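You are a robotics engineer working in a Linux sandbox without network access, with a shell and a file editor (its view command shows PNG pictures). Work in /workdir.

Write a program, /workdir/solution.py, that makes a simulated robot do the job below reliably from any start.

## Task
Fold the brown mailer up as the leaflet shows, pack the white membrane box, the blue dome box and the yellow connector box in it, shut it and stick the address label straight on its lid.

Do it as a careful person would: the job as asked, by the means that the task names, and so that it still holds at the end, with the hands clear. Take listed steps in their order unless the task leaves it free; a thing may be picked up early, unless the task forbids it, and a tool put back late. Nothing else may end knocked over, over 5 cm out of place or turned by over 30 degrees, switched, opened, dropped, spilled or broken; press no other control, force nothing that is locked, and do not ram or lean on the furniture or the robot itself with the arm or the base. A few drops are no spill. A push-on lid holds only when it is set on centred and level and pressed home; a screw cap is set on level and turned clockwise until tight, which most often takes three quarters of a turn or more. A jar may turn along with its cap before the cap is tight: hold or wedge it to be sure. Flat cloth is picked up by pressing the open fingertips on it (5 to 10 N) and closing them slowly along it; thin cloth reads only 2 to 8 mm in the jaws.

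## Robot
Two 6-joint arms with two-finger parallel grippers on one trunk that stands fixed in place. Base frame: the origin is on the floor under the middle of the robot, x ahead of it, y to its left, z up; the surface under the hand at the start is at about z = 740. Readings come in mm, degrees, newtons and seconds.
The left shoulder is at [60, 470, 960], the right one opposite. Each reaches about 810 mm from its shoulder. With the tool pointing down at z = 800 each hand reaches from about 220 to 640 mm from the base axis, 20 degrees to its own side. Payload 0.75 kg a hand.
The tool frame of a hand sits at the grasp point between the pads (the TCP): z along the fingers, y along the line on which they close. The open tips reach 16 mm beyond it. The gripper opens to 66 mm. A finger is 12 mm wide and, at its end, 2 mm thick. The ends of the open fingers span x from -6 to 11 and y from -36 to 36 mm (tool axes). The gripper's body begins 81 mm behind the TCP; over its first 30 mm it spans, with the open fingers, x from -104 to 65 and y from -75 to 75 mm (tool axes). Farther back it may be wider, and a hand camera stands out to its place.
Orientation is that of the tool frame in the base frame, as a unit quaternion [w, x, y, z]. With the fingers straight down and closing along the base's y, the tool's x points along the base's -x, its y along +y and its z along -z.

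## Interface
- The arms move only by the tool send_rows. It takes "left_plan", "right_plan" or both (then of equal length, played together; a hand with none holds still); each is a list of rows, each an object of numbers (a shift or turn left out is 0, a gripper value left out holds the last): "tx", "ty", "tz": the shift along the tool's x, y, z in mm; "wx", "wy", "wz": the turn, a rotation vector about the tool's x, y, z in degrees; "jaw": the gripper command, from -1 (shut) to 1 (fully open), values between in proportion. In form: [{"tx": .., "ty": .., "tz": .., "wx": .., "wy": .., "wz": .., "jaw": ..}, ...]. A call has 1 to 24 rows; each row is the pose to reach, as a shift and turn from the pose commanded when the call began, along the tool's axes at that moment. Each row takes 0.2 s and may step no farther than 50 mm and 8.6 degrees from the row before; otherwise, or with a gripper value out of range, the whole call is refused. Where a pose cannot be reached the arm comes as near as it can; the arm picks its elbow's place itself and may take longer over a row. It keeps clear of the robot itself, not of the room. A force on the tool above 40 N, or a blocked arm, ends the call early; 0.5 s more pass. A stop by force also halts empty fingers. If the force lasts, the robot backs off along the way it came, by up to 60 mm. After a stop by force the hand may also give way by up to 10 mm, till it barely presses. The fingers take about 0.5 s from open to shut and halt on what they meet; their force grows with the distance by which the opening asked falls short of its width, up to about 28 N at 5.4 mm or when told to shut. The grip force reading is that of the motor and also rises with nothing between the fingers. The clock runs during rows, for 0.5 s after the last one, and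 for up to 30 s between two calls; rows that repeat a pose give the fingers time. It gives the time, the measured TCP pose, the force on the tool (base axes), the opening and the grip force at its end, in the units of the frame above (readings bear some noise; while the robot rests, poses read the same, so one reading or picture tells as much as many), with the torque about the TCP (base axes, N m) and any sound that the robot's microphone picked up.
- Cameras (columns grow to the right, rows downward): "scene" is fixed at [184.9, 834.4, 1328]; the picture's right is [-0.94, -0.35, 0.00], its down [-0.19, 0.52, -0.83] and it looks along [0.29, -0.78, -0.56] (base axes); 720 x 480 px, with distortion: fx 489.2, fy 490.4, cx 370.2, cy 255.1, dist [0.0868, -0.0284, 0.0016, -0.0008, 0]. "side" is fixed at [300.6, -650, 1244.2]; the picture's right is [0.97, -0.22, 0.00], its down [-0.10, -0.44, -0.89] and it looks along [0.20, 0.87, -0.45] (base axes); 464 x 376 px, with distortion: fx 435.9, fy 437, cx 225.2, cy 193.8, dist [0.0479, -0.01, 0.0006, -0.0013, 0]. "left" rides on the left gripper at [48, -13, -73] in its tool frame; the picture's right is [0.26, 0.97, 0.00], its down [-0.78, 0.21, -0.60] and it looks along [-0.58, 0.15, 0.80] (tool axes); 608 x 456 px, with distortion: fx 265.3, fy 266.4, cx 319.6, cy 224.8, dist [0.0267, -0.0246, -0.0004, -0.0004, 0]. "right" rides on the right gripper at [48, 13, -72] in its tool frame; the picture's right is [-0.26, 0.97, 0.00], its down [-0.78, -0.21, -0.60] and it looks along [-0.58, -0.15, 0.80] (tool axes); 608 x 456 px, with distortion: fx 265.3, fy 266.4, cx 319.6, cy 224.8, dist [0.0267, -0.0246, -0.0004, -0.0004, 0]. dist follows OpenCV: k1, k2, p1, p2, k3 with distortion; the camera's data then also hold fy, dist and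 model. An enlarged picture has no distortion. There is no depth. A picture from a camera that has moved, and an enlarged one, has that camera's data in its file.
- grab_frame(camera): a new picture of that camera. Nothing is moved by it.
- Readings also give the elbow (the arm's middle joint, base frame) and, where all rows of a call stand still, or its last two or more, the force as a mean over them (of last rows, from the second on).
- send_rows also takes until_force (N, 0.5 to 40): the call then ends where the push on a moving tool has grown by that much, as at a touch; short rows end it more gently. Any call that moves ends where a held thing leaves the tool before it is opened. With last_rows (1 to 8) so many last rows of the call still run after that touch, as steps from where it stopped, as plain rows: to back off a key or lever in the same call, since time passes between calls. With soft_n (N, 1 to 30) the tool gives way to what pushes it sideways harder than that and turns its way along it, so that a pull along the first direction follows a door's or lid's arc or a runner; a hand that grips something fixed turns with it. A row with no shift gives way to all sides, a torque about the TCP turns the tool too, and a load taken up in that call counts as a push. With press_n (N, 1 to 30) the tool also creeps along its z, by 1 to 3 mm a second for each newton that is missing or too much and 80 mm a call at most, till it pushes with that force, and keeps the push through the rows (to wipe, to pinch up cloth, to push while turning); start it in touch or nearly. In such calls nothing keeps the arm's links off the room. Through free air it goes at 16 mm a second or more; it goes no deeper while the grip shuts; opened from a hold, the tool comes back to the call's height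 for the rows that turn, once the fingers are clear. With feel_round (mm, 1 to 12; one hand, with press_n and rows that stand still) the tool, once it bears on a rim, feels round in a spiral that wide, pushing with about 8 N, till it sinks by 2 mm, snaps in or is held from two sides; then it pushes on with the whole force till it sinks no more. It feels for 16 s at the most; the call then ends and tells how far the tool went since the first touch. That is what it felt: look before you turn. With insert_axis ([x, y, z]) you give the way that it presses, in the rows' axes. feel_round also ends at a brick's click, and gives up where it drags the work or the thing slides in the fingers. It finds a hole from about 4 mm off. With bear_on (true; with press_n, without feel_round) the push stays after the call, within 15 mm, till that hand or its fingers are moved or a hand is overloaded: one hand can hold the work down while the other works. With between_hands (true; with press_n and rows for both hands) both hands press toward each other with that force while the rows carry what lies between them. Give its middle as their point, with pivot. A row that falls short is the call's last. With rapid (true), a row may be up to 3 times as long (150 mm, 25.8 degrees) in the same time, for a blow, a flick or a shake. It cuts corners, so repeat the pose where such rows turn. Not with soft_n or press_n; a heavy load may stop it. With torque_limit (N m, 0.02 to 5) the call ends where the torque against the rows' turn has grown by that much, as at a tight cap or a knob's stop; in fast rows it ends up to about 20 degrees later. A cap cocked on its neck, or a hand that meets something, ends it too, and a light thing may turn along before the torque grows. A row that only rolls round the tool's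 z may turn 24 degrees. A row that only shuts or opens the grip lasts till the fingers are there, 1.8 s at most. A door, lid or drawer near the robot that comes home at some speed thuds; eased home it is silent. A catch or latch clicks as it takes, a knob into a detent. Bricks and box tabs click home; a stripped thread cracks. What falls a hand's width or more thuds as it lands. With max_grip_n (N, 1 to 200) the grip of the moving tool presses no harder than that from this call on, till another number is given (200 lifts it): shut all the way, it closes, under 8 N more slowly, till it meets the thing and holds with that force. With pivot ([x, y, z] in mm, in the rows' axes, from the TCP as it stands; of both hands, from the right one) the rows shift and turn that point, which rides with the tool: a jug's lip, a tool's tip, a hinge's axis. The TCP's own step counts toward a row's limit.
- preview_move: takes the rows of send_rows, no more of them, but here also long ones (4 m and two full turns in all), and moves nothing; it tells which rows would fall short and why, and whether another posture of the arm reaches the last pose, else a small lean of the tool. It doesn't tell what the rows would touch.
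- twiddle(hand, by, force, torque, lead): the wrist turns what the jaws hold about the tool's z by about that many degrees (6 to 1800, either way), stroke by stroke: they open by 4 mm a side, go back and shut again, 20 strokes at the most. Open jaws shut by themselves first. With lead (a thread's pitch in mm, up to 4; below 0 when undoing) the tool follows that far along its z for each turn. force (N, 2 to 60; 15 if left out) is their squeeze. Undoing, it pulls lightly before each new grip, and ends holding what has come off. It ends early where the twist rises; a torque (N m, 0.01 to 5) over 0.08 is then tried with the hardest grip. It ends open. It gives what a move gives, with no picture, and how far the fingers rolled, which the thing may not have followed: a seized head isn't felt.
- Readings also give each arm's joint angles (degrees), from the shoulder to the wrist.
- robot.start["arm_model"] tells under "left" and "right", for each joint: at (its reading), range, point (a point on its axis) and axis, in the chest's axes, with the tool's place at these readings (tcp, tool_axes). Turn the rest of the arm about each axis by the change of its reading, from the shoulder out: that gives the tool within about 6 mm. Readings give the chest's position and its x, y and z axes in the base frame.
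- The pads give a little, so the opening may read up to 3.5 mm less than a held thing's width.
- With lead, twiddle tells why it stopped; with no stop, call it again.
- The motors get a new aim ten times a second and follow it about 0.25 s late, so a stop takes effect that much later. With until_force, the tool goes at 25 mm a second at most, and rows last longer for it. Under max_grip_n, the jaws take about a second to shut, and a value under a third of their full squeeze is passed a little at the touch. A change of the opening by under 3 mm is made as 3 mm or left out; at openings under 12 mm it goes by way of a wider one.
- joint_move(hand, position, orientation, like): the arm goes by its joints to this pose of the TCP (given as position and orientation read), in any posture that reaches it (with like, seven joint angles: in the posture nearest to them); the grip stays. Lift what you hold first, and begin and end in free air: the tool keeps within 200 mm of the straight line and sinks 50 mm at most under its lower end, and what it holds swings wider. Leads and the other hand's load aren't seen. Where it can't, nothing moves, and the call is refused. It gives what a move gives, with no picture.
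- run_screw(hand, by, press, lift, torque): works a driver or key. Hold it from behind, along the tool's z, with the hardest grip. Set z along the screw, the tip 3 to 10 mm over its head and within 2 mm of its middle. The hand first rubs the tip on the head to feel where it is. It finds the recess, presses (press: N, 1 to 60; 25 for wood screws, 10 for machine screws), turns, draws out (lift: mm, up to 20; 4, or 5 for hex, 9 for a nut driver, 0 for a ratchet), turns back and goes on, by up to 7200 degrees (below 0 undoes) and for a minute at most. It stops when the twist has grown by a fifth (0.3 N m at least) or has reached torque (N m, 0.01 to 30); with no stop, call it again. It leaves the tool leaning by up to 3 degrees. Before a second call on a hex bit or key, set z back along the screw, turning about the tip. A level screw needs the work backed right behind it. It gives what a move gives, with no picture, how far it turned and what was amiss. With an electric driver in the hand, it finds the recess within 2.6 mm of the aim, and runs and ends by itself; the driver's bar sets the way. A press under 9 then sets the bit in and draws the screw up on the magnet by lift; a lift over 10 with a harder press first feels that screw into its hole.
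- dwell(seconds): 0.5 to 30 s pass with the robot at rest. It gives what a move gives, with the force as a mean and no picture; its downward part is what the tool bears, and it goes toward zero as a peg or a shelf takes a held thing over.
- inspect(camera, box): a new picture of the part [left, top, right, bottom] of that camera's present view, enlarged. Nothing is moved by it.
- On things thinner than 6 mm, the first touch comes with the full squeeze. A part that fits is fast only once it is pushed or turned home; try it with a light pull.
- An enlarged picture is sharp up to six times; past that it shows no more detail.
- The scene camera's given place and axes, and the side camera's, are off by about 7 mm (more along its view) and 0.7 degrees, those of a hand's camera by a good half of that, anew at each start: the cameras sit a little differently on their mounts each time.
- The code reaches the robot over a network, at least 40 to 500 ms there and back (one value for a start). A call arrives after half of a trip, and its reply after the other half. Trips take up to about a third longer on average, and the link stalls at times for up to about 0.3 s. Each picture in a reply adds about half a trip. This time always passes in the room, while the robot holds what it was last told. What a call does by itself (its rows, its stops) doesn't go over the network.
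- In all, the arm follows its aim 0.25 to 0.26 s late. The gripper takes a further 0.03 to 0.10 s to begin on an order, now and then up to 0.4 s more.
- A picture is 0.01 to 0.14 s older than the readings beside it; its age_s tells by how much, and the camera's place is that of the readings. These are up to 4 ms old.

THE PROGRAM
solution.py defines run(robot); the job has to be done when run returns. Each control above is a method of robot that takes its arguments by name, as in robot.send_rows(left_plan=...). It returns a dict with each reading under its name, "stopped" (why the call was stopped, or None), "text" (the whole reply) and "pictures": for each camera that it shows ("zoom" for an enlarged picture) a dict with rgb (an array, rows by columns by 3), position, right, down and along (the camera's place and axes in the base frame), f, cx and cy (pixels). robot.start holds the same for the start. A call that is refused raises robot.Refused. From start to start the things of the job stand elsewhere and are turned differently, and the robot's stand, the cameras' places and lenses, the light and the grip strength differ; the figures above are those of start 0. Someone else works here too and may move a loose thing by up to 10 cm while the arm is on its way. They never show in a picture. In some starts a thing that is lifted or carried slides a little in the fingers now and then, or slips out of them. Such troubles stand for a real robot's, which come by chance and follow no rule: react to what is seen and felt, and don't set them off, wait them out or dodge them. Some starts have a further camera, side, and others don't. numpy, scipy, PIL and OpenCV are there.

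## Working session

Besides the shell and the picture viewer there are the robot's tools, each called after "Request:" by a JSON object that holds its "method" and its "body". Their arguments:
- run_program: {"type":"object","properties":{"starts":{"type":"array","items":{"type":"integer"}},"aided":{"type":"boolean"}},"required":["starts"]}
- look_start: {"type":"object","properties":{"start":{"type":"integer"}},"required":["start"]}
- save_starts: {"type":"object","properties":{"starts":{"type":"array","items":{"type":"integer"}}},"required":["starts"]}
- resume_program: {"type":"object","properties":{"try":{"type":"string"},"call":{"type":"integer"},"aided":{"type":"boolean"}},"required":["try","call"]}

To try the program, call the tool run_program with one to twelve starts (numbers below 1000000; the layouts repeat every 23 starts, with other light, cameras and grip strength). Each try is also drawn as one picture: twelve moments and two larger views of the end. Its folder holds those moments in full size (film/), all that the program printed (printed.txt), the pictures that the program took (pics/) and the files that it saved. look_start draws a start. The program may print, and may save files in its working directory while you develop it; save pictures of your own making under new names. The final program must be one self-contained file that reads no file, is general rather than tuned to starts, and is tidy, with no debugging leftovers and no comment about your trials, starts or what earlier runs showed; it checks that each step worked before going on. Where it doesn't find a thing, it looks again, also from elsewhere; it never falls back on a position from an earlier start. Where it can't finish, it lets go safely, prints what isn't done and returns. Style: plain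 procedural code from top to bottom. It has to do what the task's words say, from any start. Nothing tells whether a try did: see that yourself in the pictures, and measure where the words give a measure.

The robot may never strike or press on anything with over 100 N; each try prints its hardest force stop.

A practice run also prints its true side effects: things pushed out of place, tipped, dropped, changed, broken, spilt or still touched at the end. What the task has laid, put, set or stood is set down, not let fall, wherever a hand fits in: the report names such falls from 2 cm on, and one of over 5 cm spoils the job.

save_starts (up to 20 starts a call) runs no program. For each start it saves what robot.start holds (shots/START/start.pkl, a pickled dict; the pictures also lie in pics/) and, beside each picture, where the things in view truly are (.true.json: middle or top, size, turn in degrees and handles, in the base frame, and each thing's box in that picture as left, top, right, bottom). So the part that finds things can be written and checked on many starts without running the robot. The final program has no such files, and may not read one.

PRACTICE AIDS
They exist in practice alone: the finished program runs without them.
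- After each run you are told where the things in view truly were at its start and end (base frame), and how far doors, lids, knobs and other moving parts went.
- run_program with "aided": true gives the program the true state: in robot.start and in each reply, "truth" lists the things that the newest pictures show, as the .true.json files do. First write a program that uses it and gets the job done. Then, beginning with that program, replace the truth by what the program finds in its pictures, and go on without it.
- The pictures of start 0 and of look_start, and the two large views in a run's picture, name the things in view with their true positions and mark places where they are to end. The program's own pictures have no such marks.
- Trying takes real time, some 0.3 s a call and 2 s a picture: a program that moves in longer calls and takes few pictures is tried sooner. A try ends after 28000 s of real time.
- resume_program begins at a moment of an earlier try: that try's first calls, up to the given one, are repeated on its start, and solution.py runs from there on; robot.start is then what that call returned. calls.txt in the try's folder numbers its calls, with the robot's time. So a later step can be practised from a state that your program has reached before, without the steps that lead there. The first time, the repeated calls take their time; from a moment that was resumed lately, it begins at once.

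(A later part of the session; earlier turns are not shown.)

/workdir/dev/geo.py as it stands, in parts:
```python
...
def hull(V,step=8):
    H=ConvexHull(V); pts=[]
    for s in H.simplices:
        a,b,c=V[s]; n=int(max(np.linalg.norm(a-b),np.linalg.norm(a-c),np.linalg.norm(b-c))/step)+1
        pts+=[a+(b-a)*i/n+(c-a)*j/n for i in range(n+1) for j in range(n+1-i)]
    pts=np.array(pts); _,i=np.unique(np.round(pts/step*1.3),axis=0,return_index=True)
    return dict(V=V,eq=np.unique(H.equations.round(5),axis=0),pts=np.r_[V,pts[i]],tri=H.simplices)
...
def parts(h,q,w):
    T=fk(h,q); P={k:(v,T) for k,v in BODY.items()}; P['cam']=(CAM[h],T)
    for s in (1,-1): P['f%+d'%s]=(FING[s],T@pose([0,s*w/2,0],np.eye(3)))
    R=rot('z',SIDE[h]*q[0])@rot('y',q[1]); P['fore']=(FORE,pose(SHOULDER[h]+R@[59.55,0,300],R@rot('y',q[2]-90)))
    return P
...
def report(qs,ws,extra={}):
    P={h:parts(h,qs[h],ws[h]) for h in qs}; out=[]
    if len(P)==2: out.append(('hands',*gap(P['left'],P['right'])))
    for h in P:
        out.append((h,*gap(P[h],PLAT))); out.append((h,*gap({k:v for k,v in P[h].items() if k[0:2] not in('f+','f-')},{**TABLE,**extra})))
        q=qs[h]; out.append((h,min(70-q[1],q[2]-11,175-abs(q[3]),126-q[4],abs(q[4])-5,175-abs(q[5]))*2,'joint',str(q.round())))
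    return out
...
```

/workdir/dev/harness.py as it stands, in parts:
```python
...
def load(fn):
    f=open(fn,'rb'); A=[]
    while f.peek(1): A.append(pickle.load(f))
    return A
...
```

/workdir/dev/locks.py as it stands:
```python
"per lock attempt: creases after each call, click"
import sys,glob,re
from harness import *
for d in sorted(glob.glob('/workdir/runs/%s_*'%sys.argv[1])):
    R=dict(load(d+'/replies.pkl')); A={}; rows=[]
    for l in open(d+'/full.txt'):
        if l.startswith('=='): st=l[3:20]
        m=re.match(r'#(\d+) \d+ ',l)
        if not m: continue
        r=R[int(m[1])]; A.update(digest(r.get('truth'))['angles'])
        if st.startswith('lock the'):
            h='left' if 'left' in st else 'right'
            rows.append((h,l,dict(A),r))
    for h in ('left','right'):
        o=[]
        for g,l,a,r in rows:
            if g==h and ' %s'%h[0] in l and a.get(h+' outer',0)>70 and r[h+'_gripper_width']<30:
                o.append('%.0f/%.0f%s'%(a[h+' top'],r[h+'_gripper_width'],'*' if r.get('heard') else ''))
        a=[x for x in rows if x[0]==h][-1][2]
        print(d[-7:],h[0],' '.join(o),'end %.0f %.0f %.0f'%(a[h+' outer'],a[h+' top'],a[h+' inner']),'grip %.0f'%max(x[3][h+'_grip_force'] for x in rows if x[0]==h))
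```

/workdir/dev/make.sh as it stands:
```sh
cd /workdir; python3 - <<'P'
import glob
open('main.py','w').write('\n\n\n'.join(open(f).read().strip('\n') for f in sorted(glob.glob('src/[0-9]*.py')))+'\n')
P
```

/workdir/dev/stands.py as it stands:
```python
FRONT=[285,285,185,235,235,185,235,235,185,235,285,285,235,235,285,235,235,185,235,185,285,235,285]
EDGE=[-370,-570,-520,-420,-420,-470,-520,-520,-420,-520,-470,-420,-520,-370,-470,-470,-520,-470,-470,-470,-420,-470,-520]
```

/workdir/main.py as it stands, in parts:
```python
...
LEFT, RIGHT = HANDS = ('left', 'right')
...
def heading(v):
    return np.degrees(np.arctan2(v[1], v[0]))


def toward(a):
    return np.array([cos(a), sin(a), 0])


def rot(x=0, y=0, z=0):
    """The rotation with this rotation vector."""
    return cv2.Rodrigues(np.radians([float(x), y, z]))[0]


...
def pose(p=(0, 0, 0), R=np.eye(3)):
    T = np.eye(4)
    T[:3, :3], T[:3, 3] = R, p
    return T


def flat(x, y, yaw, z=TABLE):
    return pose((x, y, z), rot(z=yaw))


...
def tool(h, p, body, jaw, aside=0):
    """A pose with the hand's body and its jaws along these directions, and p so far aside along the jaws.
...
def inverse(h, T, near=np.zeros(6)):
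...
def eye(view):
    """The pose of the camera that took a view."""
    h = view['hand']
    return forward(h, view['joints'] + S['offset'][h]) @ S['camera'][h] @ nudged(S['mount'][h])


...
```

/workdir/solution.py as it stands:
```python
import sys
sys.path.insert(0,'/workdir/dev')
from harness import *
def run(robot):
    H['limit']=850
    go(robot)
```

```bash
cd /workdir && cat dev/harness.py && cat dev/stands.py | head -40 && cat > tmp/q.py <<'E'
import pickle
for s in (39,43):
    R=pickle.load(open(f'/workdir/runs/110_start{s}/replies.pkl','rb'))
    print(type(R),len(R))
    n=0
    for i,r in enumerate(R):
        rr=r[-1] if isinstance(r,tuple) else r
        if isinstance(rr,dict):
            ks=[k for k in rr if 'out of reach' in k]
            if ks and n<2: n+=1; print(i,[(k,rr[k]) for k in ks], '\nTEXT:',rr['text'][:600])
            if rr.get('heard'): print(i,'heard',repr(rr['heard']))
E
dev/py tmp/q.py
```

```text
"development wrapper round main.py: logs against the truth, keeps views and states"
import sys,pickle,copy,traceback,time,os
sys.path[:0]=['/workdir','/workdir/dev']
import main
from main import *
np.set_printoptions(suppress=True,precision=1,linewidth=220,floatmode='fixed')
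cv2.setNumThreads(1)
H=dict(n=0,truth={},seen={},level=1,t=0)
def log(*a): print(*a,file=H.get('out'),flush=True)
def f0(v,f='%.0f'): return ','.join(f%x for x in v)
def snapshot(): return copy.deepcopy({k:(v if k!='reply' else {a:b for a,b in v.items() if a!='pictures'}) for k,v in S.items() if k not in('robot','views')})
def where():
    skip=('play','step','move','swing','run','snap','<listcomp>','<lambda>','wait','<module>')
    return '>'.join(f'{f.name}:{f.lineno}' for f in [f for f in traceback.extract_stack() if f.filename.endswith('main.py') and f.name not in skip][-2:])
NAMES={'brown mailer':MAILER,'white membrane box':WHITE,'blue dome box':BLUE,'yellow connector box':YELLOW,'address label':LABEL}
def panel(n):
    n=n[len('brown mailer '):]
    for a,b in (('wall top','top'),(' wall',''),('lid wing','wing'),(' flap','')): n=n.replace(a,b)
    return n
def digest(truth):
    D={'angles':{}}
    for t in truth or []:
        if t['name'] in NAMES: D[NAMES[t['name']]]=(*t['centre'],t['yaw'],t['tilt'])
        elif t['name'].startswith('brown mailer') and 'now' in t: D['angles'][panel(t['name'])]=t['now']
    return D
def short(n): return ''.join(w[0] for w in n.split()) if ' ' in n else n
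class Proxy:
    def __init__(s,robot): s.robot=robot; s.start=robot.start; s.Refused=robot.Refused
    def __getattr__(s,name):
        def call(**k):
            if name=='preview_move':
                r=s.robot.preview_move(**k); H['n']+=1; log('#%d preview'%H['n'],r['text'][:200].replace('\n',' ')); return r
            r=getattr(s.robot,name)(**k); H['n']+=1; H['t']=r.get('t',H['t']); D=digest(r.get('truth')); H['truth']=D
            pickle.dump((H['n'],{a:b for a,b in r.items() if a not in('pictures','text','arm_model')}),H['replies']); H['replies'].flush()
            if name in('grab_frame','inspect'):
                shot={a:b for a,b in list(r['pictures'].values())[0].items() if a!='rgb'}
                pickle.dump(dict(n=H['n'],hand=k['camera'],shot=shot,reply={a:b for a,b in r.items() if a!='pictures'},S=snapshot(),truth=D,where=where()),H['views']); H['views'].flush()
                cv2.imwrite('v%03d.png'%H['n'],np.uint8(list(r['pictures'].values())[0]['rgb'])[:,:,::-1],[cv2.IMWRITE_PNG_COMPRESSION,1])
                return r
            extra=[re.sub(r'stopped: stopped in row (\d+) .(.).*?: the (held|force)(.*? at \d+ N)?.*',lambda m:'STOP %s%s %s%s'%(m[2],m[1],m[3],(m[4] or '')[-5:]),f'{a}: {str(v)[:100]}') for a,v in r.items() if not a.startswith(('stopped in','left_','right_','chest','left joints','right joints','stops so')) and a not in('t','text','pictures','truth','arm_model') and v]
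            new={a:v for a,v in D['angles'].items() if abs(v-H['seen'].get(a,0))>1.5}; H['seen'].update(new)
            hs=[h for h in HANDS if h+'_plan' in k or k.get('hand')==h]; I=inv(S.get(MAILER,np.eye(4))); o=[]
            for h in hs:
                T=forward(h,np.delete(r[h+'_joint angles'],2)+S['offset'][h]); F=r[h+'_contact_force']
                o.append(f"{h[0]}{f0((I@T)[:3,3])} e{f0((I@T-I@S['goal'][h])[:3,3])} w{r[h+'_gripper_width']:.0f}/{r[h+'_grip_force']:.0f}"+(' F'+f0(F) if norm(F)>7 else ''))
            m=D.get(MAILER); ms=f0(m) if m and m!=H.get('m') else ''; H['m']=m or H.get('m')
            print('#%d %.0f'%(H['n'],H['t']),where(),*o,ms,*sorted('%s=%.0f'%(short(a),v) for a,v in new.items()),*extra,file=H['full'],flush=True)
            if extra: print('#%d'%H['n'],where().split('>')[-1],*extra,file=H['out'].f[0],flush=True)
            return r
        return call
class Both:
    def __init__(s,*f): s.f=f
    def write(s,x): [f.write(x) for f in s.f]
    def flush(s): [f.flush() for f in s.f]
def errors(name,T):
    t=H['truth'].get(name)
    if not t: return '?'
    T=inv(S.get('bias',np.eye(4)))@T
    return f0([*(T[:2,3]-t[:2]),wrap(heading(T[:,0])-t[3],360 if name==MAILER else 180)],'%.1f')
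def go(robot,first=0,last=None,resume=None,then=None,state=None):
    H['full']=open('full.txt','w'); H['out']=Both(open('out.txt','w'),H['full']); H['views']=open('views.pkl','wb'); keep=open('states.pkl','wb'); H['replies']=open('replies.pkl','wb')
    with suppress(KeyError): begin(Proxy(robot))
    if resume:
        import glob; A=[]
        for d in glob.glob(f'/workdir/runs/{resume}_*'): A+=load(d+'/states.pkl')
        a=min(A,key=lambda a:abs(a['t']-robot.start['t'])); S.update(a['S']); H['n']=a['n']; S['reply']=robot.start
        first=[s[0] for s in main.STEPS].index(a['next']); log('resumed',a['next'],a['t'],robot.start['t'])
    if state: S.update(state['S']); H['n']=state['n']; first=[s[0] for s in main.STEPS].index(state['next'])
    try:
        for i,(what,do,*args) in list(enumerate(main.STEPS))[first:]:
            pickle.dump(dict(t=H['t'] or robot.start['t'],n=H['n'],next=what,S=snapshot()),keep); keep.flush()
            log('==',what,'#%d %.0fs cpu %.0f'%(H['n'],H['t'],time.process_time()))
            if what==last: break
            if carry_out(do,args): log('GAVE UP'); break
        else: main.stand_clear()
        if then: then()
    except Exception as e:
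        log('FAIL',repr(e)[:300],*[f'{f.name}:{f.lineno}' for f in traceback.extract_tb(e.__traceback__) if f.filename.endswith(('main.py','harness.py','solution.py'))][1:])
    pickle.dump(dict(t=H['t'],n=H['n'],next=None,S=snapshot()),open('end.pkl','wb'))
    log('end #%d %.0fs cpu %.0f'%(H['n'],H['t'],time.process_time()))
def load(fn):
    f=open(fn,'rb'); A=[]
    while f.peek(1): A.append(pickle.load(f))
    return A
class Replay:
    def __init__(s,d,rec): s.d,s.rec=d,rec
    def grab_frame(s,camera):
        return {**s.rec['reply'],'pictures':{camera:{**s.rec['shot'],'rgb':cv2.imread('%s/v%03d.png'%(s.d,s.rec['n']))[:,:,::-1]}}}
def view_of(d,rec,**over):
    S.clear(); S.update(copy.deepcopy(rec['S'])); S.update(over); S['robot']=Replay(d,rec); H['truth']=rec['truth']; return snap(rec['hand'])
def paint(view,pairs=()):
    im=np.clip(np.exp(view['log'])-10,0,255)[:,:,::-1].astype(np.uint8).copy(); im[view['hidden']>0,0]=np.minimum(im[view['hidden']>0,0].astype(int)+70,255)
    for v in pairs:
        for e in v[2]: cv2.circle(im,tuple(np.int32(e*16).tolist()),20,(0,0,255),-1,cv2.LINE_AA,4)
    return im
def wire(im,view,name,T,angles={},colour=(0,255,0)):
    m=SHAPES[name]
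    for n,F in frames(angles,name).items():
        P=apply(inv(eye(view))@T@F,[(x,y,m['thickness']) for x,y in m['panels'][n][3]])
        if P[:,2].min()>10: cv2.polylines(im,[np.int32(pixels(view,P)*16)],True,colour,1,cv2.LINE_AA,4)
    return im
def sheet(ims,cols=3,w=456,fn='/workdir/tmp/a.png'):
    ims=[cv2.resize(i,(w,w*i.shape[0]//i.shape[1]),interpolation=cv2.INTER_AREA) for i in ims]; ims+=[ims[0]*0]*(-len(ims)%cols)
    cv2.imwrite(fn,np.vstack([np.hstack(ims[i:i+cols]) for i in range(0,len(ims),cols)]))
_track,_fit,_locate,_snap,_search=main.track,main.fit,main.locate,main.snap,main.search
def fit_(*a,**k):
    f=_fit(*a,**k); H.setdefault('fits',[]).append(f); return f
def snap_(h):
    v=_snap(h); v['truth']=H['truth']; v['n']=H['n']; return v
def search_(*a,**k):
    r=_search(*a,**k); H['score']=r[1]; return r
def t_count():
    S['nb']=S.get('nb',0)+1; return True
def merged(views):
    D={}; A={}
    for v in views: D.update(v['truth']); A.update(v['truth'].get('angles',{}))
    H['truth']={**D,'angles':A}; return H['truth']
def track_(views,guesses,*a,**k):
    H['fits']=[]; D=merged(views); before=errors(MAILER,S[MAILER]); ok=_track(views,guesses,*a,**k); f=next((f for f in H['fits'] if f['angles'] is S['angles']),H['fits'][-1])
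    if ok and MAILER in D and 'prise' in where() and t_count(): t=D[MAILER]; S['bias']=mix(S.get('bias',np.eye(4)),S[MAILER]@inv(flat(t[0],t[1],t[3])),1/S['nb'])
    A=D['angles']; off={n:S['angles'].get(n,0)-v for n,v in A.items()}; names={n for g in guesses for n in g}
    log('#%d'%H['n'],where().split('>')[0],'LOOK' if ok else 'LOST','%.2f/%d'%(f['share'],f['hits']),'was',before,'is',errors(MAILER,S[MAILER]),
        *['%s=%s%s'%(short(n),'%.0f'%A[n] if n in A else '~%.0f'%S['angles'][n],'%+.0f'%off[n] if n in off else '') for n in sorted(names|{n for n in off if abs(off[n])>4})])
    if H.get('cheat') and MAILER in D:
        t=D[MAILER]; T=S.get('bias',np.eye(4))@flat(t[0],t[1],t[3])
        if span(T,S[MAILER],*((5,2.5) if 'bias' in S else (14,5)))>1: S[MAILER]=T; log('   CHEAT pose')
        S['angles'].update({n:A[n] for n in off if abs(off[n])>10}); return True
    return ok
def locate_(name,views,*a,**k):
    H['fits']=[]; merged(views); ok=_locate(name,views,*a,**k); f=H['fits'][-1]
    log('#%d'%H['n'],where().split('>')[-1],name,'ok' if ok else 'LOST','%.2f %.2f/%d'%(H['score'],f['share'],f['hits']),f0([*f['pose'][:2,3],heading(f['pose'][:,0])]),errors(name,f['pose'])); return ok
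main.track,main.fit,main.locate,main.snap,main.search=track_,fit_,locate_,snap_,search_; snap=snap_
_clear=main.stand_clear
def clear_():
    e=sys.exc_info()[1]
    if e: log('#%d TROUBLE'%H['n'],str(e)[:70],*[f'{f.name}:{f.lineno}' for f in traceback.extract_tb(e.__traceback__) if f.name not in('play','step','move','swing','carry_out')])
    if H['t']>H.get('limit',1e9): raise RuntimeError('time limit')
    _clear()
main.stand_clear=clear_

class Rerun:
    "answers from the record of an earlier try up to call `until`, then hands over to the robot"
    def __init__(s,robot,d,until):
        s.robot,s.d,s.until=robot,'/workdir/runs/'+d,until; s.start=robot.start; s.Refused=robot.Refused
        s.V={r['n']:r for r in load(s.d+'/views.pkl')}; s.R=dict(load(s.d+'/replies.pkl')) if os.path.exists(s.d+'/replies.pkl') else {}
    def __getattr__(s,name):
        def call(**k):
            n=H['n']+1
            if n>s.until: return getattr(s.robot,name)(**k)
            if name=='grab_frame': return {**s.R.get(n,{}),**Replay(s.d,s.V[n]).grab_frame(**k)}
            if n==s.until: return s.start
            return {'text':'',**(s.R.get(n) or s.V[min(m for m in s.V if m>n)]['S']['reply'])}
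        return call
def again(robot,d,until,last=None,then=None):
    a=[a for a in load(f'/workdir/runs/{d}/states.pkl') if a['n']<=until][-1]
    go(Rerun(robot,d,until),last=last,then=then,state=a)
FRONT=[285,285,185,235,235,185,235,235,185,235,285,285,235,235,285,235,235,185,235,185,285,235,285]
EDGE=[-370,-570,-520,-420,-420,-470,-520,-520,-420,-520,-470,-420,-520,-370,-470,-470,-520,-470,-470,-470,-420,-470,-520]
python3.13: can't open file '/workdir/dev/tmp/q.py': [Errno 2] No such file or directory
```

```bash
cd /workdir && cat dev/py && cat > tmp/q.py <<'E'
from harness import *
for s in (39,43):
    R=load(f'/workdir/runs/110_start{s}/replies.pkl')
    n=0
    for i,rr in R:
        ks=[k for k in rr if 'out of reach' in k]
        if ks and n<2: n+=1; print(i,[(k,rr[k]) for k in ks],rr['stopped'])
        if rr.get('heard'): print(i,'heard',repr(rr['heard']))
E
dev/py /workdir/tmp/q.py; cat dev/ed.py; cd dev; python3 locks.py 110 | cut -c1-200 | head -30
```

```text
cd /workdir/dev; PYTHONPATH=/workdir/dev:$PYTHONPATH python3 "$@"
763 heard 'click'
797 heard 'click'
869 [('right hand out of reach, approached as far as the arm can', "row 1 (row 1: the arm would meet the robot's body; short by 5.0 mm and 1.0 degrees)")] None
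431 heard 'click'
619 [('left hand out of reach, approached as far as the arm can', "row 2 (row 2: the arm can't take that pose from this posture; short by 7.0 mm and 2.0 degrees)")] None
"tiny editor for src/*.py:  from ed import *; rep(a,b); done()"
import glob,os
F={f:open(f).read() for f in sorted(glob.glob('/workdir/src/[0-9]*.py'))}
def rep(a,b):
    n=sum(s.count(a) for s in F.values()); assert n==1,(n,a)
    for f in F: F[f]=F[f].replace(a,b)
def fun(name,text):
    "replace a whole top-level function"
    import re
    for f,s in F.items():
        m=re.search(r'^def %s\(.*?(?=\n\n\n|\Z)'%name,s,re.S|re.M)
        if m: F[f]=s[:m.start()]+text.strip('\n')+s[m.end():] if text else s[:m.start()]+s[m.end():].lstrip('\n'); return
    raise KeyError(name)
def done():
    for f,s in F.items(): open(f,'w').write(s)
    os.system('bash /workdir/dev/make.sh')
start23 l 74/27 82/21 87/26 70/8 69/8 69/8 76/8 82/8* 82/8 end 90 81 98 grip 27
start23 r 56/27 59/20 99/27 83/15 70/8 83/8* 86/8 86/8 end 89 86 94 grip 27
start28 l 81/27 93/19 98/27 71/12 70/8 81/9* 85/8 86/8 end 89 86 94 grip 28
start28 r 76/27 84/19 92/27 70/8 70/8 70/8 71/8 85/8* 85/8 end 89 84 95 grip 28
start29 l 81/27 92/17 94/26 70/9 70/9 70/8 82/8* 85/8 86/8 end 89 84 95 grip 30
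start29 r 78/26 88/19 94/26 71/11 70/8 81/9* 92/9 92/9 end 89 91 88 grip 21
start31 l 81/25 90/18 92/18 96/25 70/8 70/8 70/8 70/8 82/8* 82/8 83/8 end 90 82 97 grip 33
start31 r 69/27 78/18 82/26 69/10 70/9 70/8 80/9* 82/8 83/8 end 90 82 97 grip 33
start35 l 81/25 90/18 93/26 72/9 72/9 72/8 78/8 84/8* 84/8 end 89 84 96 grip 24
start35 r 77/27 87/20 91/27 73/12 69/8 79/8 89/8* 89/8 end 89 88 91 grip 24
start37 l 75/26 84/20 87/27 70/9 70/9 70/8 81/8* 92/9 94/8 end 89 92 87 grip 33
start37 r 62/26 66/18 97/25 99/9 98/5 96/5 97/5 97/5 95/5 96/5 94/5 83/25 76/25 76/25 76/25 76/10 76/10 92/26 98/19 98/27 71/11 70/10 72/9 72/8 82/8* 94/9 94/8 end 89 93 86 grip 34
start39 l 77/25 86/19 89/27 70/9 70/8 83/9* 85/8 85/8 end 89 84 95 grip 33
start39 r 73/25 80/18 85/27 70/10 71/9 71/8 83/8* 84/8 84/8 end 89 83 96 grip 34
start41 l 78/26 88/18 92/29 70/9 70/8 71/8 83/8* 83/8 83/8 end 90 82 97 grip 33
start41 r 62/27 68/20 98/27 70/10 70/10 72/8 82/8* 84/8 85/8 end 89 84 95 grip 33
start42 l 78/25 84/18 89/25 71/9 71/9 71/8 83/9* 85/8 86/8 end 89 84 95 grip 25
start42 r 59/27 68/19 70/26 67/12 67/9 67/8 68/8 76/8 76/8 end 90 75 104 grip 25
start43 l 75/26 85/19 88/27 70/11 70/13 70/10 70/8 76/8 85/8* 85/8 end 89 84 95 grip 33
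start43 r 60/27 70/19 71/27 68/9 68/8 68/8 75/8 74/8 end 90 74 105 grip 33
start44 l 78/26 78/25 85/21 89/27 71/9 71/10 71/9 82/9* 84/8 85/8 end 89 83 96 grip 21
start44 r 78/27 84/18 94/25 70/8 69/8 69/8 84/9* 88/9 88/9 end 89 87 92 grip 21
start45 l 75/27 84/18 89/26 74/9 74/10 74/9 86/8* 88/9 88/8 end 89 87 92 grip 21
start45 r 66/27 78/17 79/26 71/9 71/10 71/9 83/8* 84/8 84/8 end 89 83 96 grip 21
```

```bash
cd /workdir && ls -t tmp dev | head -30; ls -t dev | head -5; cat dev/geo.py
```

```text
tmp:
q.py
a.png
labels.pkl
p39.txt
sol_variant.py
t
e1.py
lab.py
t.py
out.txt
states.pkl
l.txt
an6.py
an5.py
an4.py
an3.py
an2.py
cal.pkl
an1.py
blank.png

dev:
stands.py
py
prises.py
crease.py
locks.py
batch.py
__pycache__
stands.py
py
prises.py
crease.py
locks.py
"offline clearance model"
from kin import *
from scipy.spatial import ConvexHull
import itertools
def box(x,y,z): return np.array(list(itertools.product(x,y,z)),float)
def hull(V,step=8):
    H=ConvexHull(V); pts=[]
    for s in H.simplices:
        a,b,c=V[s]; n=int(max(np.linalg.norm(a-b),np.linalg.norm(a-c),np.linalg.norm(b-c))/step)+1
        pts+=[a+(b-a)*i/n+(c-a)*j/n for i in range(n+1) for j in range(n+1-i)]
    pts=np.array(pts); _,i=np.unique(np.round(pts/step*1.3),axis=0,return_index=True)
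    return dict(V=V,eq=np.unique(H.equations.round(5),axis=0),pts=np.r_[V,pts[i]],tri=H.simplices)
FING={s:hull(np.r_[box((-1,9),(0,2*s),(16.5,)),box((-20,29),(3*s,27*s),(-50,)),box((-18,18),(5*s,27*s),(-72,))],5) for s in (1,-1)}
BODY={'rail':hull(np.r_[box((-25,20),(-75,75),(-72,-96)),box((35,),(-20,20),(-92,-96))]),'motor':hull(box((-38,18),(-17,17),(-96,-132))),
 'd405':hull(np.r_[box((-105,),(-23,23),(-95,)),box((-114,),(-23,23),(-117,)),box((-70,),(-23,23),(-135,)),box((-40,),(-15,15),(-112,-132))]),'wrist':hull(box((-32,28),(-30,30),(-132,-222)),12)}
CAM={h:hull(box((47,67),(s*3,s*23),(-72,-94))) for h,s in SIDE.items()}
FORE=hull(box((0,320),(-32,32),(-22,22)),20)
def parts(h,q,w):
    T=fk(h,q); P={k:(v,T) for k,v in BODY.items()}; P['cam']=(CAM[h],T)
    for s in (1,-1): P['f%+d'%s]=(FING[s],T@pose([0,s*w/2,0],np.eye(3)))
    R=rot('z',SIDE[h]*q[0])@rot('y',q[1]); P['fore']=(FORE,pose(SHOULDER[h]+R@[59.55,0,300],R@rot('y',q[2]-90)))
    return P
def d1(a,b):
    D=np.linalg.inv(b[1])@a[1]; p=a[0]['pts']@D[:3,:3].T+D[:3,3]; e=b[0]['eq']
    return (p@e[:,:3].T+e[:,3]).max(1).min()
def gap(A,B):
    best=(1e9,'','')
    for n,a in A.items():
        ca=a[1][:3,:3]@a[0]['V'].mean(0)+a[1][:3,3]; ra=np.linalg.norm(a[0]['V']-a[0]['V'].mean(0),axis=1).max()
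        for m,b in B.items():
            cb=b[1][:3,:3]@b[0]['V'].mean(0)+b[1][:3,3]; rb=np.linalg.norm(b[0]['V']-b[0]['V'].mean(0),axis=1).max()
            if np.linalg.norm(ca-cb)-ra-rb>min(best[0],60): continue
            d=d1(a,b) if rb>300 else min(d1(a,b),d1(b,a))
            if d<best[0]: best=(d,n,m)
    return best
PLAT={'platform':(hull(box((-300,170),(-600,600),(795,833)),400),np.eye(4))}
TABLE={'table':(hull(box((200,900),(-600,600),(700,740)),400),np.eye(4))}
def report(qs,ws,extra={}):
    P={h:parts(h,qs[h],ws[h]) for h in qs}; out=[]
    if len(P)==2: out.append(('hands',*gap(P['left'],P['right'])))
    for h in P:
        out.append((h,*gap(P[h],PLAT))); out.append((h,*gap({k:v for k,v in P[h].items() if k[0:2] not in('f+','f-')},{**TABLE,**extra})))
        q=qs[h]; out.append((h,min(70-q[1],q[2]-11,175-abs(q[3]),126-q[4],abs(q[4])-5,175-abs(q[5]))*2,'joint',str(q.round())))
    return out
from boxmodel import PANELS,frames
CARD={n:hull(np.array([(x,y,z) for x,y in v[3] for z in (-1.5,1.5)]),10) for n,v in PANELS.items()}
def card(M,ang): return {n:(CARD[n],M@F) for n,F in frames(ang).items()}
```

```bash
cd /workdir && cat > dev/nips.py <<'E'
import pickle,geo,main,stands
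from main import *
L=pickle.load(open('/workdir/tmp/labels.pkl','rb'))
def nip(slope,skew): return pose((27,-13.5,.3),rot(y=-slope))@tool(RIGHT,np.zeros(3),toward(skew),Z)
C=[(24,-15),(34,-15),(45,-15),(56,-15),(56,5),(34,-30),(45,-30),(34,-45)]
print(C)
rows=[]
for s in range(23):
    l=L[s]; l=l[0] if isinstance(l,list) else l
    T=flat(l[0],l[1],l[-1],815) if np.ndim(l)==1 else l
    SH={'shelf':(geo.hull(geo.box((stands.FRONT[s]+248,900),(-900,stands.EDGE[s]-26),(0,1500)),600),np.eye(4))}
    o=[]
    for sl,sk in C:
        a=20*toward(1.6*sk); g=[];j=[];p=[]
        for d in (a+40*Z,a+sl/4*Z,(0,0,0),(-10,-10,55),(-10,-10,95)):
            q=inverse(RIGHT,T@pose(d)@nip(sl,sk)); P=geo.parts(RIGHT,q,26); g.append(geo.gap(P,SH)[0]); r=geo.report({RIGHT:q},{RIGHT:26}); p.append(r[0][1]); j.append(r[2][1])
        o.append('%3d/%3d/%3d'%(min(min(g),99),min(min(p),99),min(min(j),99)))
    rows.append((T[0,3],'%2d (%d,%d,%d) sh(%d,%d) '%(s,T[0,3],T[1,3],heading(T[:,0]),stands.FRONT[s]+248,stands.EDGE[s]-26)+' '.join(o)))
for r in sorted(rows): print(r[1])
E
dev/py nips.py
```

```text
[(24, -15), (34, -15), (45, -15), (56, -15), (56, 5), (34, -30), (45, -30), (34, -45)]
 4 (296,-261,-85) sh(483,-446)  99/ 27/ 86  99/ 31/ 97  99/ 35/ 71  99/ 41/ 45  61/ 64/ 81  99/ 15/ 76  99/ 19/ 43  99/  1/ 14
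15 (297,-247,-121) sh(483,-496)  99/-17/ -4  99/-14/  2  99/ -1/ 13  99/ 13/ 14  99/ 28/ 31  99/-18/ 56  99/-10/ -1  99/-18/ 57
 7 (298,-356,-114) sh(483,-546)  99/ -3/ 75  99/ -3/ 92  99/  6/ 57  99/ 19/ 34  99/ 43/ 69  99/-18/-379  99/ -8/-380  99/-18/-380
12 (299,-358,-80) sh(483,-546)  87/ 40/ 83  89/ 40/ 99  91/ 44/ 96  95/ 44/ 75  65/ 72/ 99  99/ 18/ 99  99/ 24/ 94  99/  3/ 82
21 (307,-271,-107) sh(483,-496)  99/ 14/ 79  99/ 19/ 54  99/ 23/ 28  99/ 32/ 11  93/ 60/ 58  99/ -3/ -9  99/  1/  0  99/-18/ 67
20 (359,-267,-77) sh(533,-446)  68/ 99/ 79  71/ 98/ 93  74/ 97/ 85  79/ 96/ 63  59/ 99/ 99  99/ 72/ 95  99/ 70/ 72  99/ 36/ 84
10 (361,-313,-105) sh(533,-496)  99/ 37/ 86  99/ 53/ 83  99/ 58/ 56  99/ 64/ 35  80/ 99/ 74  99/ 31/ 58  99/ 39/ 21  99/ 14/ -8
 9 (377,-387,-103) sh(483,-546)  76/ 48/ 84  73/ 66/ 99  68/ 74/ 80  63/ 77/ 56  17/ 99/ 92  99/ 40/ 92  99/ 53/ 65  99/ 20/ 67
13 (389,-201,-102) sh(483,-396)  61/ 60/ 83  58/ 76/ 53  56/ 88/ 30  56/ 90/ 15  37/ 99/ 64  98/ 48/  7  93/ 62/ -7  99/ 25/ 31
14 (390,-335,-106) sh(533,-496)  99/ 49/ 85  99/ 70/ 88  99/ 83/ 62  99/ 87/ 39  54/ 99/ 80  99/ 44/ 66  99/ 60/ 32  99/ 22/  0
18 (392,-356,-75) sh(483,-496) -18/ 99/ 70 -14/ 99/ 84  -9/ 99/ 97   4/ 99/ 85  -5/ 99/ 93  22/ 99/ 88  26/ 99/ 94  61/ 56/ 85
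 6 (396,-384,-73) sh(483,-546) -16/ 99/ 67  -8/ 99/ 80   4/ 99/ 93  19/ 99/ 93 -16/ 99/ 90  12/ 99/ 85  17/ 99/ 99  52/ 65/ 83
16 (404,-292,-110) sh(483,-546)  74/ 49/ 85  74/ 71/ 65  81/ 87/ 42  89/ 97/ 24  87/ 99/ 68  99/ 46/ 31  99/ 62/ 11  99/ 25/ 14
 8 (423,-205,-67) sh(433,-446) -36/ 99/ 62 -22/ 99/ 73  -2/ 99/ 84  23/ 99/ 76  32/ 99/ 73  13/ 99/ 80  21/ 99/ 76  42/ 99/ 80
 5 (427,-260,-81) sh(433,-496)   4/ 99/ 72   7/ 99/ 84  14/ 99/ 83  26/ 99/ 63  30/ 99/ 86  39/ 99/ 89  56/ 99/ 66  38/ 67/ 77
17 (431,-264,-127) sh(433,-496)  54/ 41/ 18  54/ 63/ 17  60/ 84/ -5  74/ 99/ -4  53/ 99/ 41  84/ 47/ 34  85/ 65/  2  99/ 30/ 55
19 (434,-215,-87) sh(433,-496)  25/ 99/ 74  29/ 99/ 86  42/ 99/ 67  74/ 99/ 47  63/ 99/ 86  73/ 99/ 67  85/ 99/ 40  85/ 55/ 32
 2 (448,-313,-84) sh(433,-546)  -4/ 99/ 69   0/ 99/ 81   8/ 99/ 90  24/ 99/ 71  26/ 99/ 84  36/ 99/ 87  49/ 99/ 74  36/ 77/ 84
 0 (510,-199,-97) sh(533,-396)  -8/ 99/ 67   1/ 99/ 71  16/ 99/ 53  37/ 99/ 39   0/ 99/ 71  21/ 99/ 47  28/ 99/ 21  56/ 99/  0
 3 (513,-253,-101) sh(483,-446) -14/ 99/ 70  -4/ 99/ 75  10/ 99/ 56  28/ 99/ 40 -14/ 99/ 76   0/ 99/ 52  14/ 99/ 25  24/ 95/  6
 1 (534,-313,-93) sh(533,-596)  47/ 99/ 60  50/ 99/ 70  59/ 99/ 79  81/ 99/ 66  78/ 99/ 65  84/ 99/ 77  96/ 99/ 58  92/ 99/ 69
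22 (585,-258,-83) sh(533,-546)   7/ 99/ 39  23/ 99/ 48  47/ 99/ 57  78/ 99/ 63  77/ 99/ 35  33/ 99/ 60  55/ 99/ 68  77/ 99/ 64
11 (586,-211,-129) sh(533,-446)  42/ 99/ 27  50/ 99/ 11  63/ 99/ -1  79/ 99/ 12  48/ 99/ 58  76/ 99/ 29  90/ 99/ -4  99/ 99/ 25
```

```bash
cd /workdir && sed -i 's/^C=.*/C=[(24,-15),(45,-30),(50,-27),(56,-30),(56,-23),(56,-15),(56,5)]/' dev/nips.py && dev/py nips.py
```

```text
[(24, -15), (45, -30), (50, -27), (56, -30), (56, -23), (56, -15), (56, 5)]
 4 (296,-261,-85) sh(483,-446)  99/ 27/ 86  99/ 19/ 43  99/ 22/ 38  99/ 21/ 14  99/ 31/ 30  99/ 41/ 45  61/ 64/ 81
15 (297,-247,-121) sh(483,-496)  99/-17/ -4  99/-10/ -1  99/ -3/ 10  99/  0/ -1  99/  5/ -3  99/ 13/ 14  99/ 28/ 31
 7 (298,-356,-114) sh(483,-546)  99/ -3/ 75  99/ -8/-380  99/  1/  0  99/  6/  5  99/ 13/  6  99/ 19/ 34  99/ 43/ 69
12 (299,-358,-80) sh(483,-546)  87/ 40/ 83  99/ 24/ 94  99/ 29/ 83  99/ 26/ 71  99/ 33/ 70  95/ 44/ 75  65/ 72/ 99
21 (307,-271,-107) sh(483,-496)  99/ 14/ 79  99/  1/  0  99/ 10/  5  99/ 13/  4  99/ 21/ -2  99/ 32/ 11  93/ 60/ 58
20 (359,-267,-77) sh(533,-446)  68/ 99/ 79  99/ 70/ 72  99/ 74/ 63  99/ 67/ 45  99/ 80/ 53  79/ 96/ 63  59/ 99/ 99
10 (361,-313,-105) sh(533,-496)  99/ 37/ 86  99/ 39/ 21  99/ 46/ 16  99/ 45/  3  99/ 53/ 13  99/ 64/ 35  80/ 99/ 74
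 9 (377,-387,-103) sh(483,-546)  76/ 48/ 84  99/ 53/ 65  97/ 57/ 56  99/ 55/ 35  83/ 64/ 48  63/ 77/ 56  17/ 99/ 92
13 (389,-201,-102) sh(483,-396)  61/ 60/ 83  93/ 62/ -7  84/ 70/ -9  90/ 68/ -7  75/ 77/ -6  56/ 90/ 15  37/ 99/ 64
14 (390,-335,-106) sh(533,-496)  99/ 49/ 85  99/ 60/ 32  99/ 68/ 27  99/ 66/  9  99/ 75/ 22  99/ 87/ 39  54/ 99/ 80
18 (392,-356,-75) sh(483,-496) -18/ 99/ 70  26/ 99/ 94  20/ 99/ 85  32/ 99/ 72  15/ 99/ 76   4/ 99/ 85  -5/ 99/ 93
 6 (396,-384,-73) sh(483,-546) -16/ 99/ 67  17/ 99/ 99  20/ 99/ 93  30/ 99/ 80  19/ 99/ 84  19/ 99/ 93 -16/ 99/ 90
16 (404,-292,-110) sh(483,-546)  74/ 49/ 85  99/ 62/ 11  99/ 74/  0  99/ 76/  0  99/ 86/  0  89/ 97/ 24  87/ 99/ 68
 8 (423,-205,-67) sh(433,-446) -36/ 99/ 62  21/ 99/ 76  21/ 99/ 69  37/ 99/ 54  23/ 99/ 62  23/ 99/ 76  32/ 99/ 73
 5 (427,-260,-81) sh(433,-496)   4/ 99/ 72  56/ 99/ 66  55/ 99/ 58  63/ 99/ 41  50/ 99/ 50  26/ 99/ 63  30/ 99/ 86
17 (431,-264,-127) sh(433,-496)  54/ 41/ 18  85/ 65/  2  88/ 76/  9  99/ 82/ -5  88/ 91/  9  74/ 99/ -4  53/ 99/ 41
19 (434,-215,-87) sh(433,-496)  25/ 99/ 74  85/ 99/ 40  79/ 99/ 36  98/ 99/ 18  78/ 99/ 33  74/ 99/ 47  63/ 99/ 86
 2 (448,-313,-84) sh(433,-546)  -4/ 99/ 69  49/ 99/ 74  47/ 99/ 67  58/ 99/ 50  43/ 99/ 58  24/ 99/ 71  26/ 99/ 84
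 0 (510,-199,-97) sh(533,-396)  -8/ 99/ 67  28/ 99/ 21  26/ 99/ 18  40/ 99/  3  37/ 99/ 19  37/ 99/ 39   0/ 99/ 71
 3 (513,-253,-101) sh(483,-446) -14/ 99/ 70  14/ 99/ 25  22/ 99/ 23  37/ 99/  5  33/ 99/ 22  28/ 99/ 40 -14/ 99/ 76
 1 (534,-313,-93) sh(533,-596)  47/ 99/ 60  96/ 99/ 58  98/ 99/ 53  99/ 99/ 37  94/ 99/ 49  81/ 99/ 66  78/ 99/ 65
22 (585,-258,-83) sh(533,-546)   7/ 99/ 39  55/ 99/ 68  65/ 99/ 64  84/ 99/ 49  80/ 99/ 65  78/ 99/ 63  77/ 99/ 35
11 (586,-211,-129) sh(533,-446)  42/ 99/ 27  90/ 99/ -4  91/ 99/ -9  99/ 99/ 29  93/ 99/ 15  79/ 99/ 12  48/ 99/ 58
```

```bash
cd /workdir/dev && cat prises.py && python3 prises.py 110 front | cut -c1-170 | head -70
```

```text
import sys,glob,re
from harness import *
for d in sorted(glob.glob('/workdir/runs/%s_*'%sys.argv[1])):
    R=dict(load(d+'/replies.pkl')); V={r['n']:r for r in load(d+'/views.pkl')}
    L=[l for l in open(d+'/full.txt')]; N={int(m[1]):l for l in L for m in [re.match(r'#(\d+) \d+ ',l)] if m}
    A={}; M=None; T={}
    for n in sorted(R):
        D=digest(R[n].get('truth')); A.update(D['angles']); M=D.get(MAILER,M); T[n]=(dict(A),M)
    for n,l in N.items():
        if ' stay:' in l and ' prise:' in N.get(n-1,'') and ' prise:' in N.get(n+1,''):
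            s=V[min(m for m in V if m>n)]['S']; S.clear(); S.update(s); S['reply']=R[n]; I=inv(s[MAILER]); P=I@tip(LEFT)
            name=min(EDGES,key=lambda e:norm(P[:2,3]-EDGES[e][:2]))
            if name not in sys.argv[2:]: continue
            e=EDGES[name]; E=inv(s[MAILER]@flat(*e[:3],0)); o=[]; m=n
            while m in N and 'lift_off' not in N[m] and len(o)<3:
                if 'STOP' not in N[m]:
                    S['reply']=R[m]; P=E@tip(LEFT); w=opening(LEFT); sg=np.sign(P[0,1]); a=apply(P,(0,-sg*w/2,0)); b=apply(P,(0,sg*w/2,0)); F=E[:3,:3]@R[m]['left_contact_force']
                    sh=(E[:2,:2]@np.subtract(T[m][1][:2],T[n][1][:2]))[0]
                    o.append('A%3.0f,%4.1f dz%4.1f w%.0f/%2.0f F%3.0f,%2.0f m%3.0f'%(a[0]-sh,a[2],b[2]-a[2],w,R[m]['left_grip_force'],F[0],F[2],sh))
                m+=1
            p=inv(E)[:3,3]
            print(d[-2:],name[:5],'%4.0f %3.0f'%(heading(inv(E)[:,0]),from_shoulder(p)),o[0][:15],o[0][-12:-5],'|',o[1],'|',o[2][:4],o[2][17:],'%2.0f>%2.0f'%(T[n][0].get(name,0),T[min(k for k in V if k>n)+1][0].get(name,0)))
23 front  178 332 A-13, 2.6 dz-2. F  1,10 | A-12, 2.5 dz-2.2 w59/16 F  2,18 m  1 | A-11 w44/ 0 F  6,16 m  2  0> 0
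23 front  178 336 A-13, 2.6 dz-2. F -0,17 | A-13, 2.8 dz-2.3 w60/15 F  2,20 m  1 | A -1 w43/ 0 F  8,15 m -5  0>21
23 front  178 347 A-13, 2.5 dz 0. F  4,21 | A-11, 2.8 dz 0.2 w53/14 F  1,19 m  1 | A  1 w39/11 F 10,20 m -7 21>33
28 front  179 347 A-11, 2.2 dz-2. F  0,19 | A -9, 1.5 dz-2.1 w58/16 F  5,23 m  3 | A -1 w44/ 0 F  6,16 m -2  0>21
28 front  179 358 A-11, 1.6 dz 0. F  1,16 | A  3, 1.6 dz 0.3 w43/16 F  2,19 m  0 | A  2 w43/15 F  7,20 m -5 21>29
29 front   41 501 A-13, 1.8 dz-3. F -1,17 | A  1, 1.1 dz-2.1 w47/ 8 F  1,15 m -5 | A  2 w46/ 6 F  6,20 m -7  1>15
29 front   40 495 A-13, 1.8 dz-0. F  0,16 | A  2, 1.5 dz-0.3 w44/14 F  1,18 m -5 | A  3 w42/12 F  6,19 m -7 15>29
31 front  178 337 A-14, 2.3 dz-2. F -2,14 | A-11, 2.1 dz-2.3 w59/16 F  3,19 m  1 | A -4 w45/ 0 F  7,15 m -3  0>21
31 front  178 346 A-13, 2.0 dz-0. F -1,15 | A -9, 1.8 dz 0.2 w52/16 F  2,19 m  2 | A -1 w42/16 F 10,20 m -5 21>31
35 front  178 322 A-13, 2.7 dz-3. F -1,14 | A-13, 2.6 dz-2.6 w59/16 F  0,20 m  2 | A -6 w45/ 0 F  5,15 m -2  0>22
35 front  177 329 A-14, 2.6 dz-0. F -0,17 | A-11, 2.7 dz-0.2 w53/14 F -1,17 m  3 | A  0 w37/ 8 F  7,20 m -5 22>34
37 front  179 335 A-11, 1.9 dz-2. F -0,17 | A-10, 1.8 dz-2.2 w60/16 F  1,18 m  1 | A -9 w42/ 0 F  6,14 m  1  0>17
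37 front  179 340 A-13, 1.9 dz-0. F -1,14 | A -8, 1.7 dz 0.3 w55/17 F  2,20 m  1 | A  1 w43/ 8 F  9,20 m -5 17>30
39 front    9 538 A-14,-0.6 dz-2. F  1,15 | A -1,-0.5 dz-2.2 w49/13 F  1,16 m -4 | A  1 w43/ 0 F  5,18 m-11  0> 0
39 front   10 526 A-13,-0.0 dz-3. F  2,16 | A -9,-0.0 dz-2.6 w56/14 F  5,17 m -1 | A -6 w44/ 0 F  5,18 m -8  0> 1
39 front   10 517 A-13,-0.0 dz-3. F  1,13 | A -2,-0.0 dz-2.4 w49/12 F  0,17 m -4 | A -1 w44/ 0 F  5,18 m-10  1> 1
39 front    8 538 A-14,-0.2 dz-3. F  0,18 | A  1,-0.9 dz-2.3 w47/ 7 F  0,16 m -5 | A  2 w42/ 0 F  6,17 m-14  1> 0
39 front    8 522 A-14,-0.1 dz-3. F -1,19 | A -2,-0.0 dz-2.3 w49/13 F  3,16 m -3 | A  1 w43/ 0 F  6,18 m-11  0> 0
39 front    8 537 A-14,-0.3 dz-3. F  4,15 | A  1,-0.8 dz-2.4 w47/ 7 F  0,14 m -7 | A  2 w43/ 0 F  5,18 m-13  0> 0
39 front    8 524 A-14,-0.0 dz-3. F -1,15 | A -1,-0.3 dz-2.6 w49/ 8 F -2,16 m -5 | A  0 w44/ 0 F  5,17 m-12  0> 1
39 front    7 525 A-15,-0.4 dz-3. F -1,15 | A  1,-0.6 dz-2.4 w47/ 7 F  0,15 m -6 | A  2 w43/ 0 F  5,17 m-15  1> 0
39 front    8 512 A-15,-0.1 dz-3. F  3,16 | A -3,-0.4 dz-2.5 w50/13 F -1,15 m -4 | A -0 w44/ 0 F  5,18 m-12  0> 1
39 front    9 502 A-14, 0.1 dz-3. F  2,15 | A -1,-0.0 dz-2.5 w49/ 9 F  1,16 m -5 | A  1 w44/ 0 F  4,18 m-12  1> 1
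39 front    8 521 A-13,-0.2 dz-3. F  2,13 | A -1,-0.7 dz-2.3 w47/10 F -0,15 m -4 | A  0 w42/ 0 F  7,16 m-11  1> 0
39 front    9 508 A-15,-0.3 dz-3. F -0,14 | A -1,-0.1 dz-2.4 w49/10 F  1,15 m -4 | A -0 w44/ 0 F  4,19 m-11  0> 1
39 front    9 499 A-13, 0.1 dz-3. F  4,14 | A -3, 0.0 dz-2.3 w50/13 F  2,15 m -3 | A  1 w44/ 0 F  4,19 m-12  1> 1
39 front    7 521 A-14,-0.3 dz-3. F  3,18 | A -2,-0.3 dz-2.4 w49/13 F -0,17 m -4 | A  2 w43/ 0 F  5,18 m-12  1> 0
39 front    7 527 A-14,-0.2 dz-3. F  5,13 | A -0,-0.7 dz-2.3 w47/ 9 F -1,16 m -5 | A  4 w43/ 0 F  6,17 m-14  0> 0
39 front    6 512 A-13,-0.1 dz-3. F -1,15 | A -0,-0.2 dz-2.3 w48/ 9 F -0,16 m -5 | A  1 w43/ 0 F  6,18 m-12  0> 1
39 front    6 501 A-14, 0.3 dz-3. F  4,15 | A -0, 0.3 dz-2.5 w48/ 7 F  1,12 m -6 | A  0 w44/ 0 F  8,18 m-13  1> 1
39 front    6 523 A-13,-0.3 dz-2. F  2,15 | A -0,-0.5 dz-2.4 w48/10 F -0,17 m -5 | A  2 w42/ 0 F  5,18 m-15  2> 3
39 front    6 510 A-15, 0.0 dz-3. F -1,15 | A -1,-0.4 dz-2.2 w47/10 F  0,16 m -5 | A  0 w46/ 9 F  5,21 m-12  3>19
39 front    7 497 A-12, 0.1 dz-0. F  3,14 | A  0, 0.4 dz-0.3 w42/16 F  1,17 m -4 | A  1 w39/ 8 F  4,20 m-12 19>32
41 front  177 334 A-14, 3.1 dz-3. F -2,15 | A-14, 2.9 dz-2.9 w62/15 F  1,18 m  2 | A -7 w46/ 0 F  9,20 m -2  0>23
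41 front  176 343 A-13, 3.1 dz 0. F  3,21 | A-10, 3.1 dz 0.1 w54/15 F  1,22 m  1 | A  2 w40/10 F  8,27 m -7 23>34
42 front  177 318 A-14, 2.6 dz-2. F -2,16 | A-12, 2.5 dz-2.3 w58/14 F  1,22 m  2 | A -4 w44/ 0 F  9,16 m -2  0>21
42 front  177 328 A-12, 2.7 dz 0. F  2,16 | A -5, 2.7 dz 0.2 w45/15 F  2,20 m  2 | A -2 w40/14 F  9,19 m -4 21>33
43 front -180 352 A-14, 2.2 dz-3. F -1,17 | A-11, 2.1 dz-2.8 w60/15 F  1,18 m  1 | A -6 w46/ 0 F  8,18 m -1  0>22
43 front -180 359 A-13, 2.3 dz-0. F -1,13 | A -2, 2.0 dz 0.2 w48/15 F  3,21 m  1 | A  3 w40/ 0 F  7,16 m -4 22>23
43 front  180 371 A-13, 2.3 dz-0. F -2,12 | A  2, 2.1 dz 0.4 w41/14 F  3,20 m  0 | A  2 w37/10 F 11,22 m -2 23>33
44 front  176 343 A-12, 2.8 dz-2. F  1,16 | A-12, 2.7 dz-2.7 w62/15 F  2,20 m  1 | A-11 w44/ 0 F  5,15 m  2  0>10
44 front  177 347 A-11, 2.6 dz 0. F  3,20 | A-10, 2.5 dz 0.4 w60/15 F  2,21 m -0 | A  4 w44/ 6 F 10,21 m-10 10>25
44 front  176 362 A-12, 2.7 dz-0. F  0,18 | A -4, 2.6 dz-0.1 w37/ 8 F -3,14 m  0 | A -3 w32/ 0 F  9,15 m  0 25>46
45 front  177 315 A-13, 1.9 dz-3. F -2,13 | A-13, 1.8 dz-2.5 w60/14 F  1,17 m  2 | A -0 w43/ 0 F  5,15 m -7  0>23
45 front  176 327 A-13, 2.1 dz-0. F -2,14 | A  0, 2.1 dz 0.1 w42/17 F  2,20 m  0 | A -0 w37/ 9 F 10,22 m -4 23>30
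```

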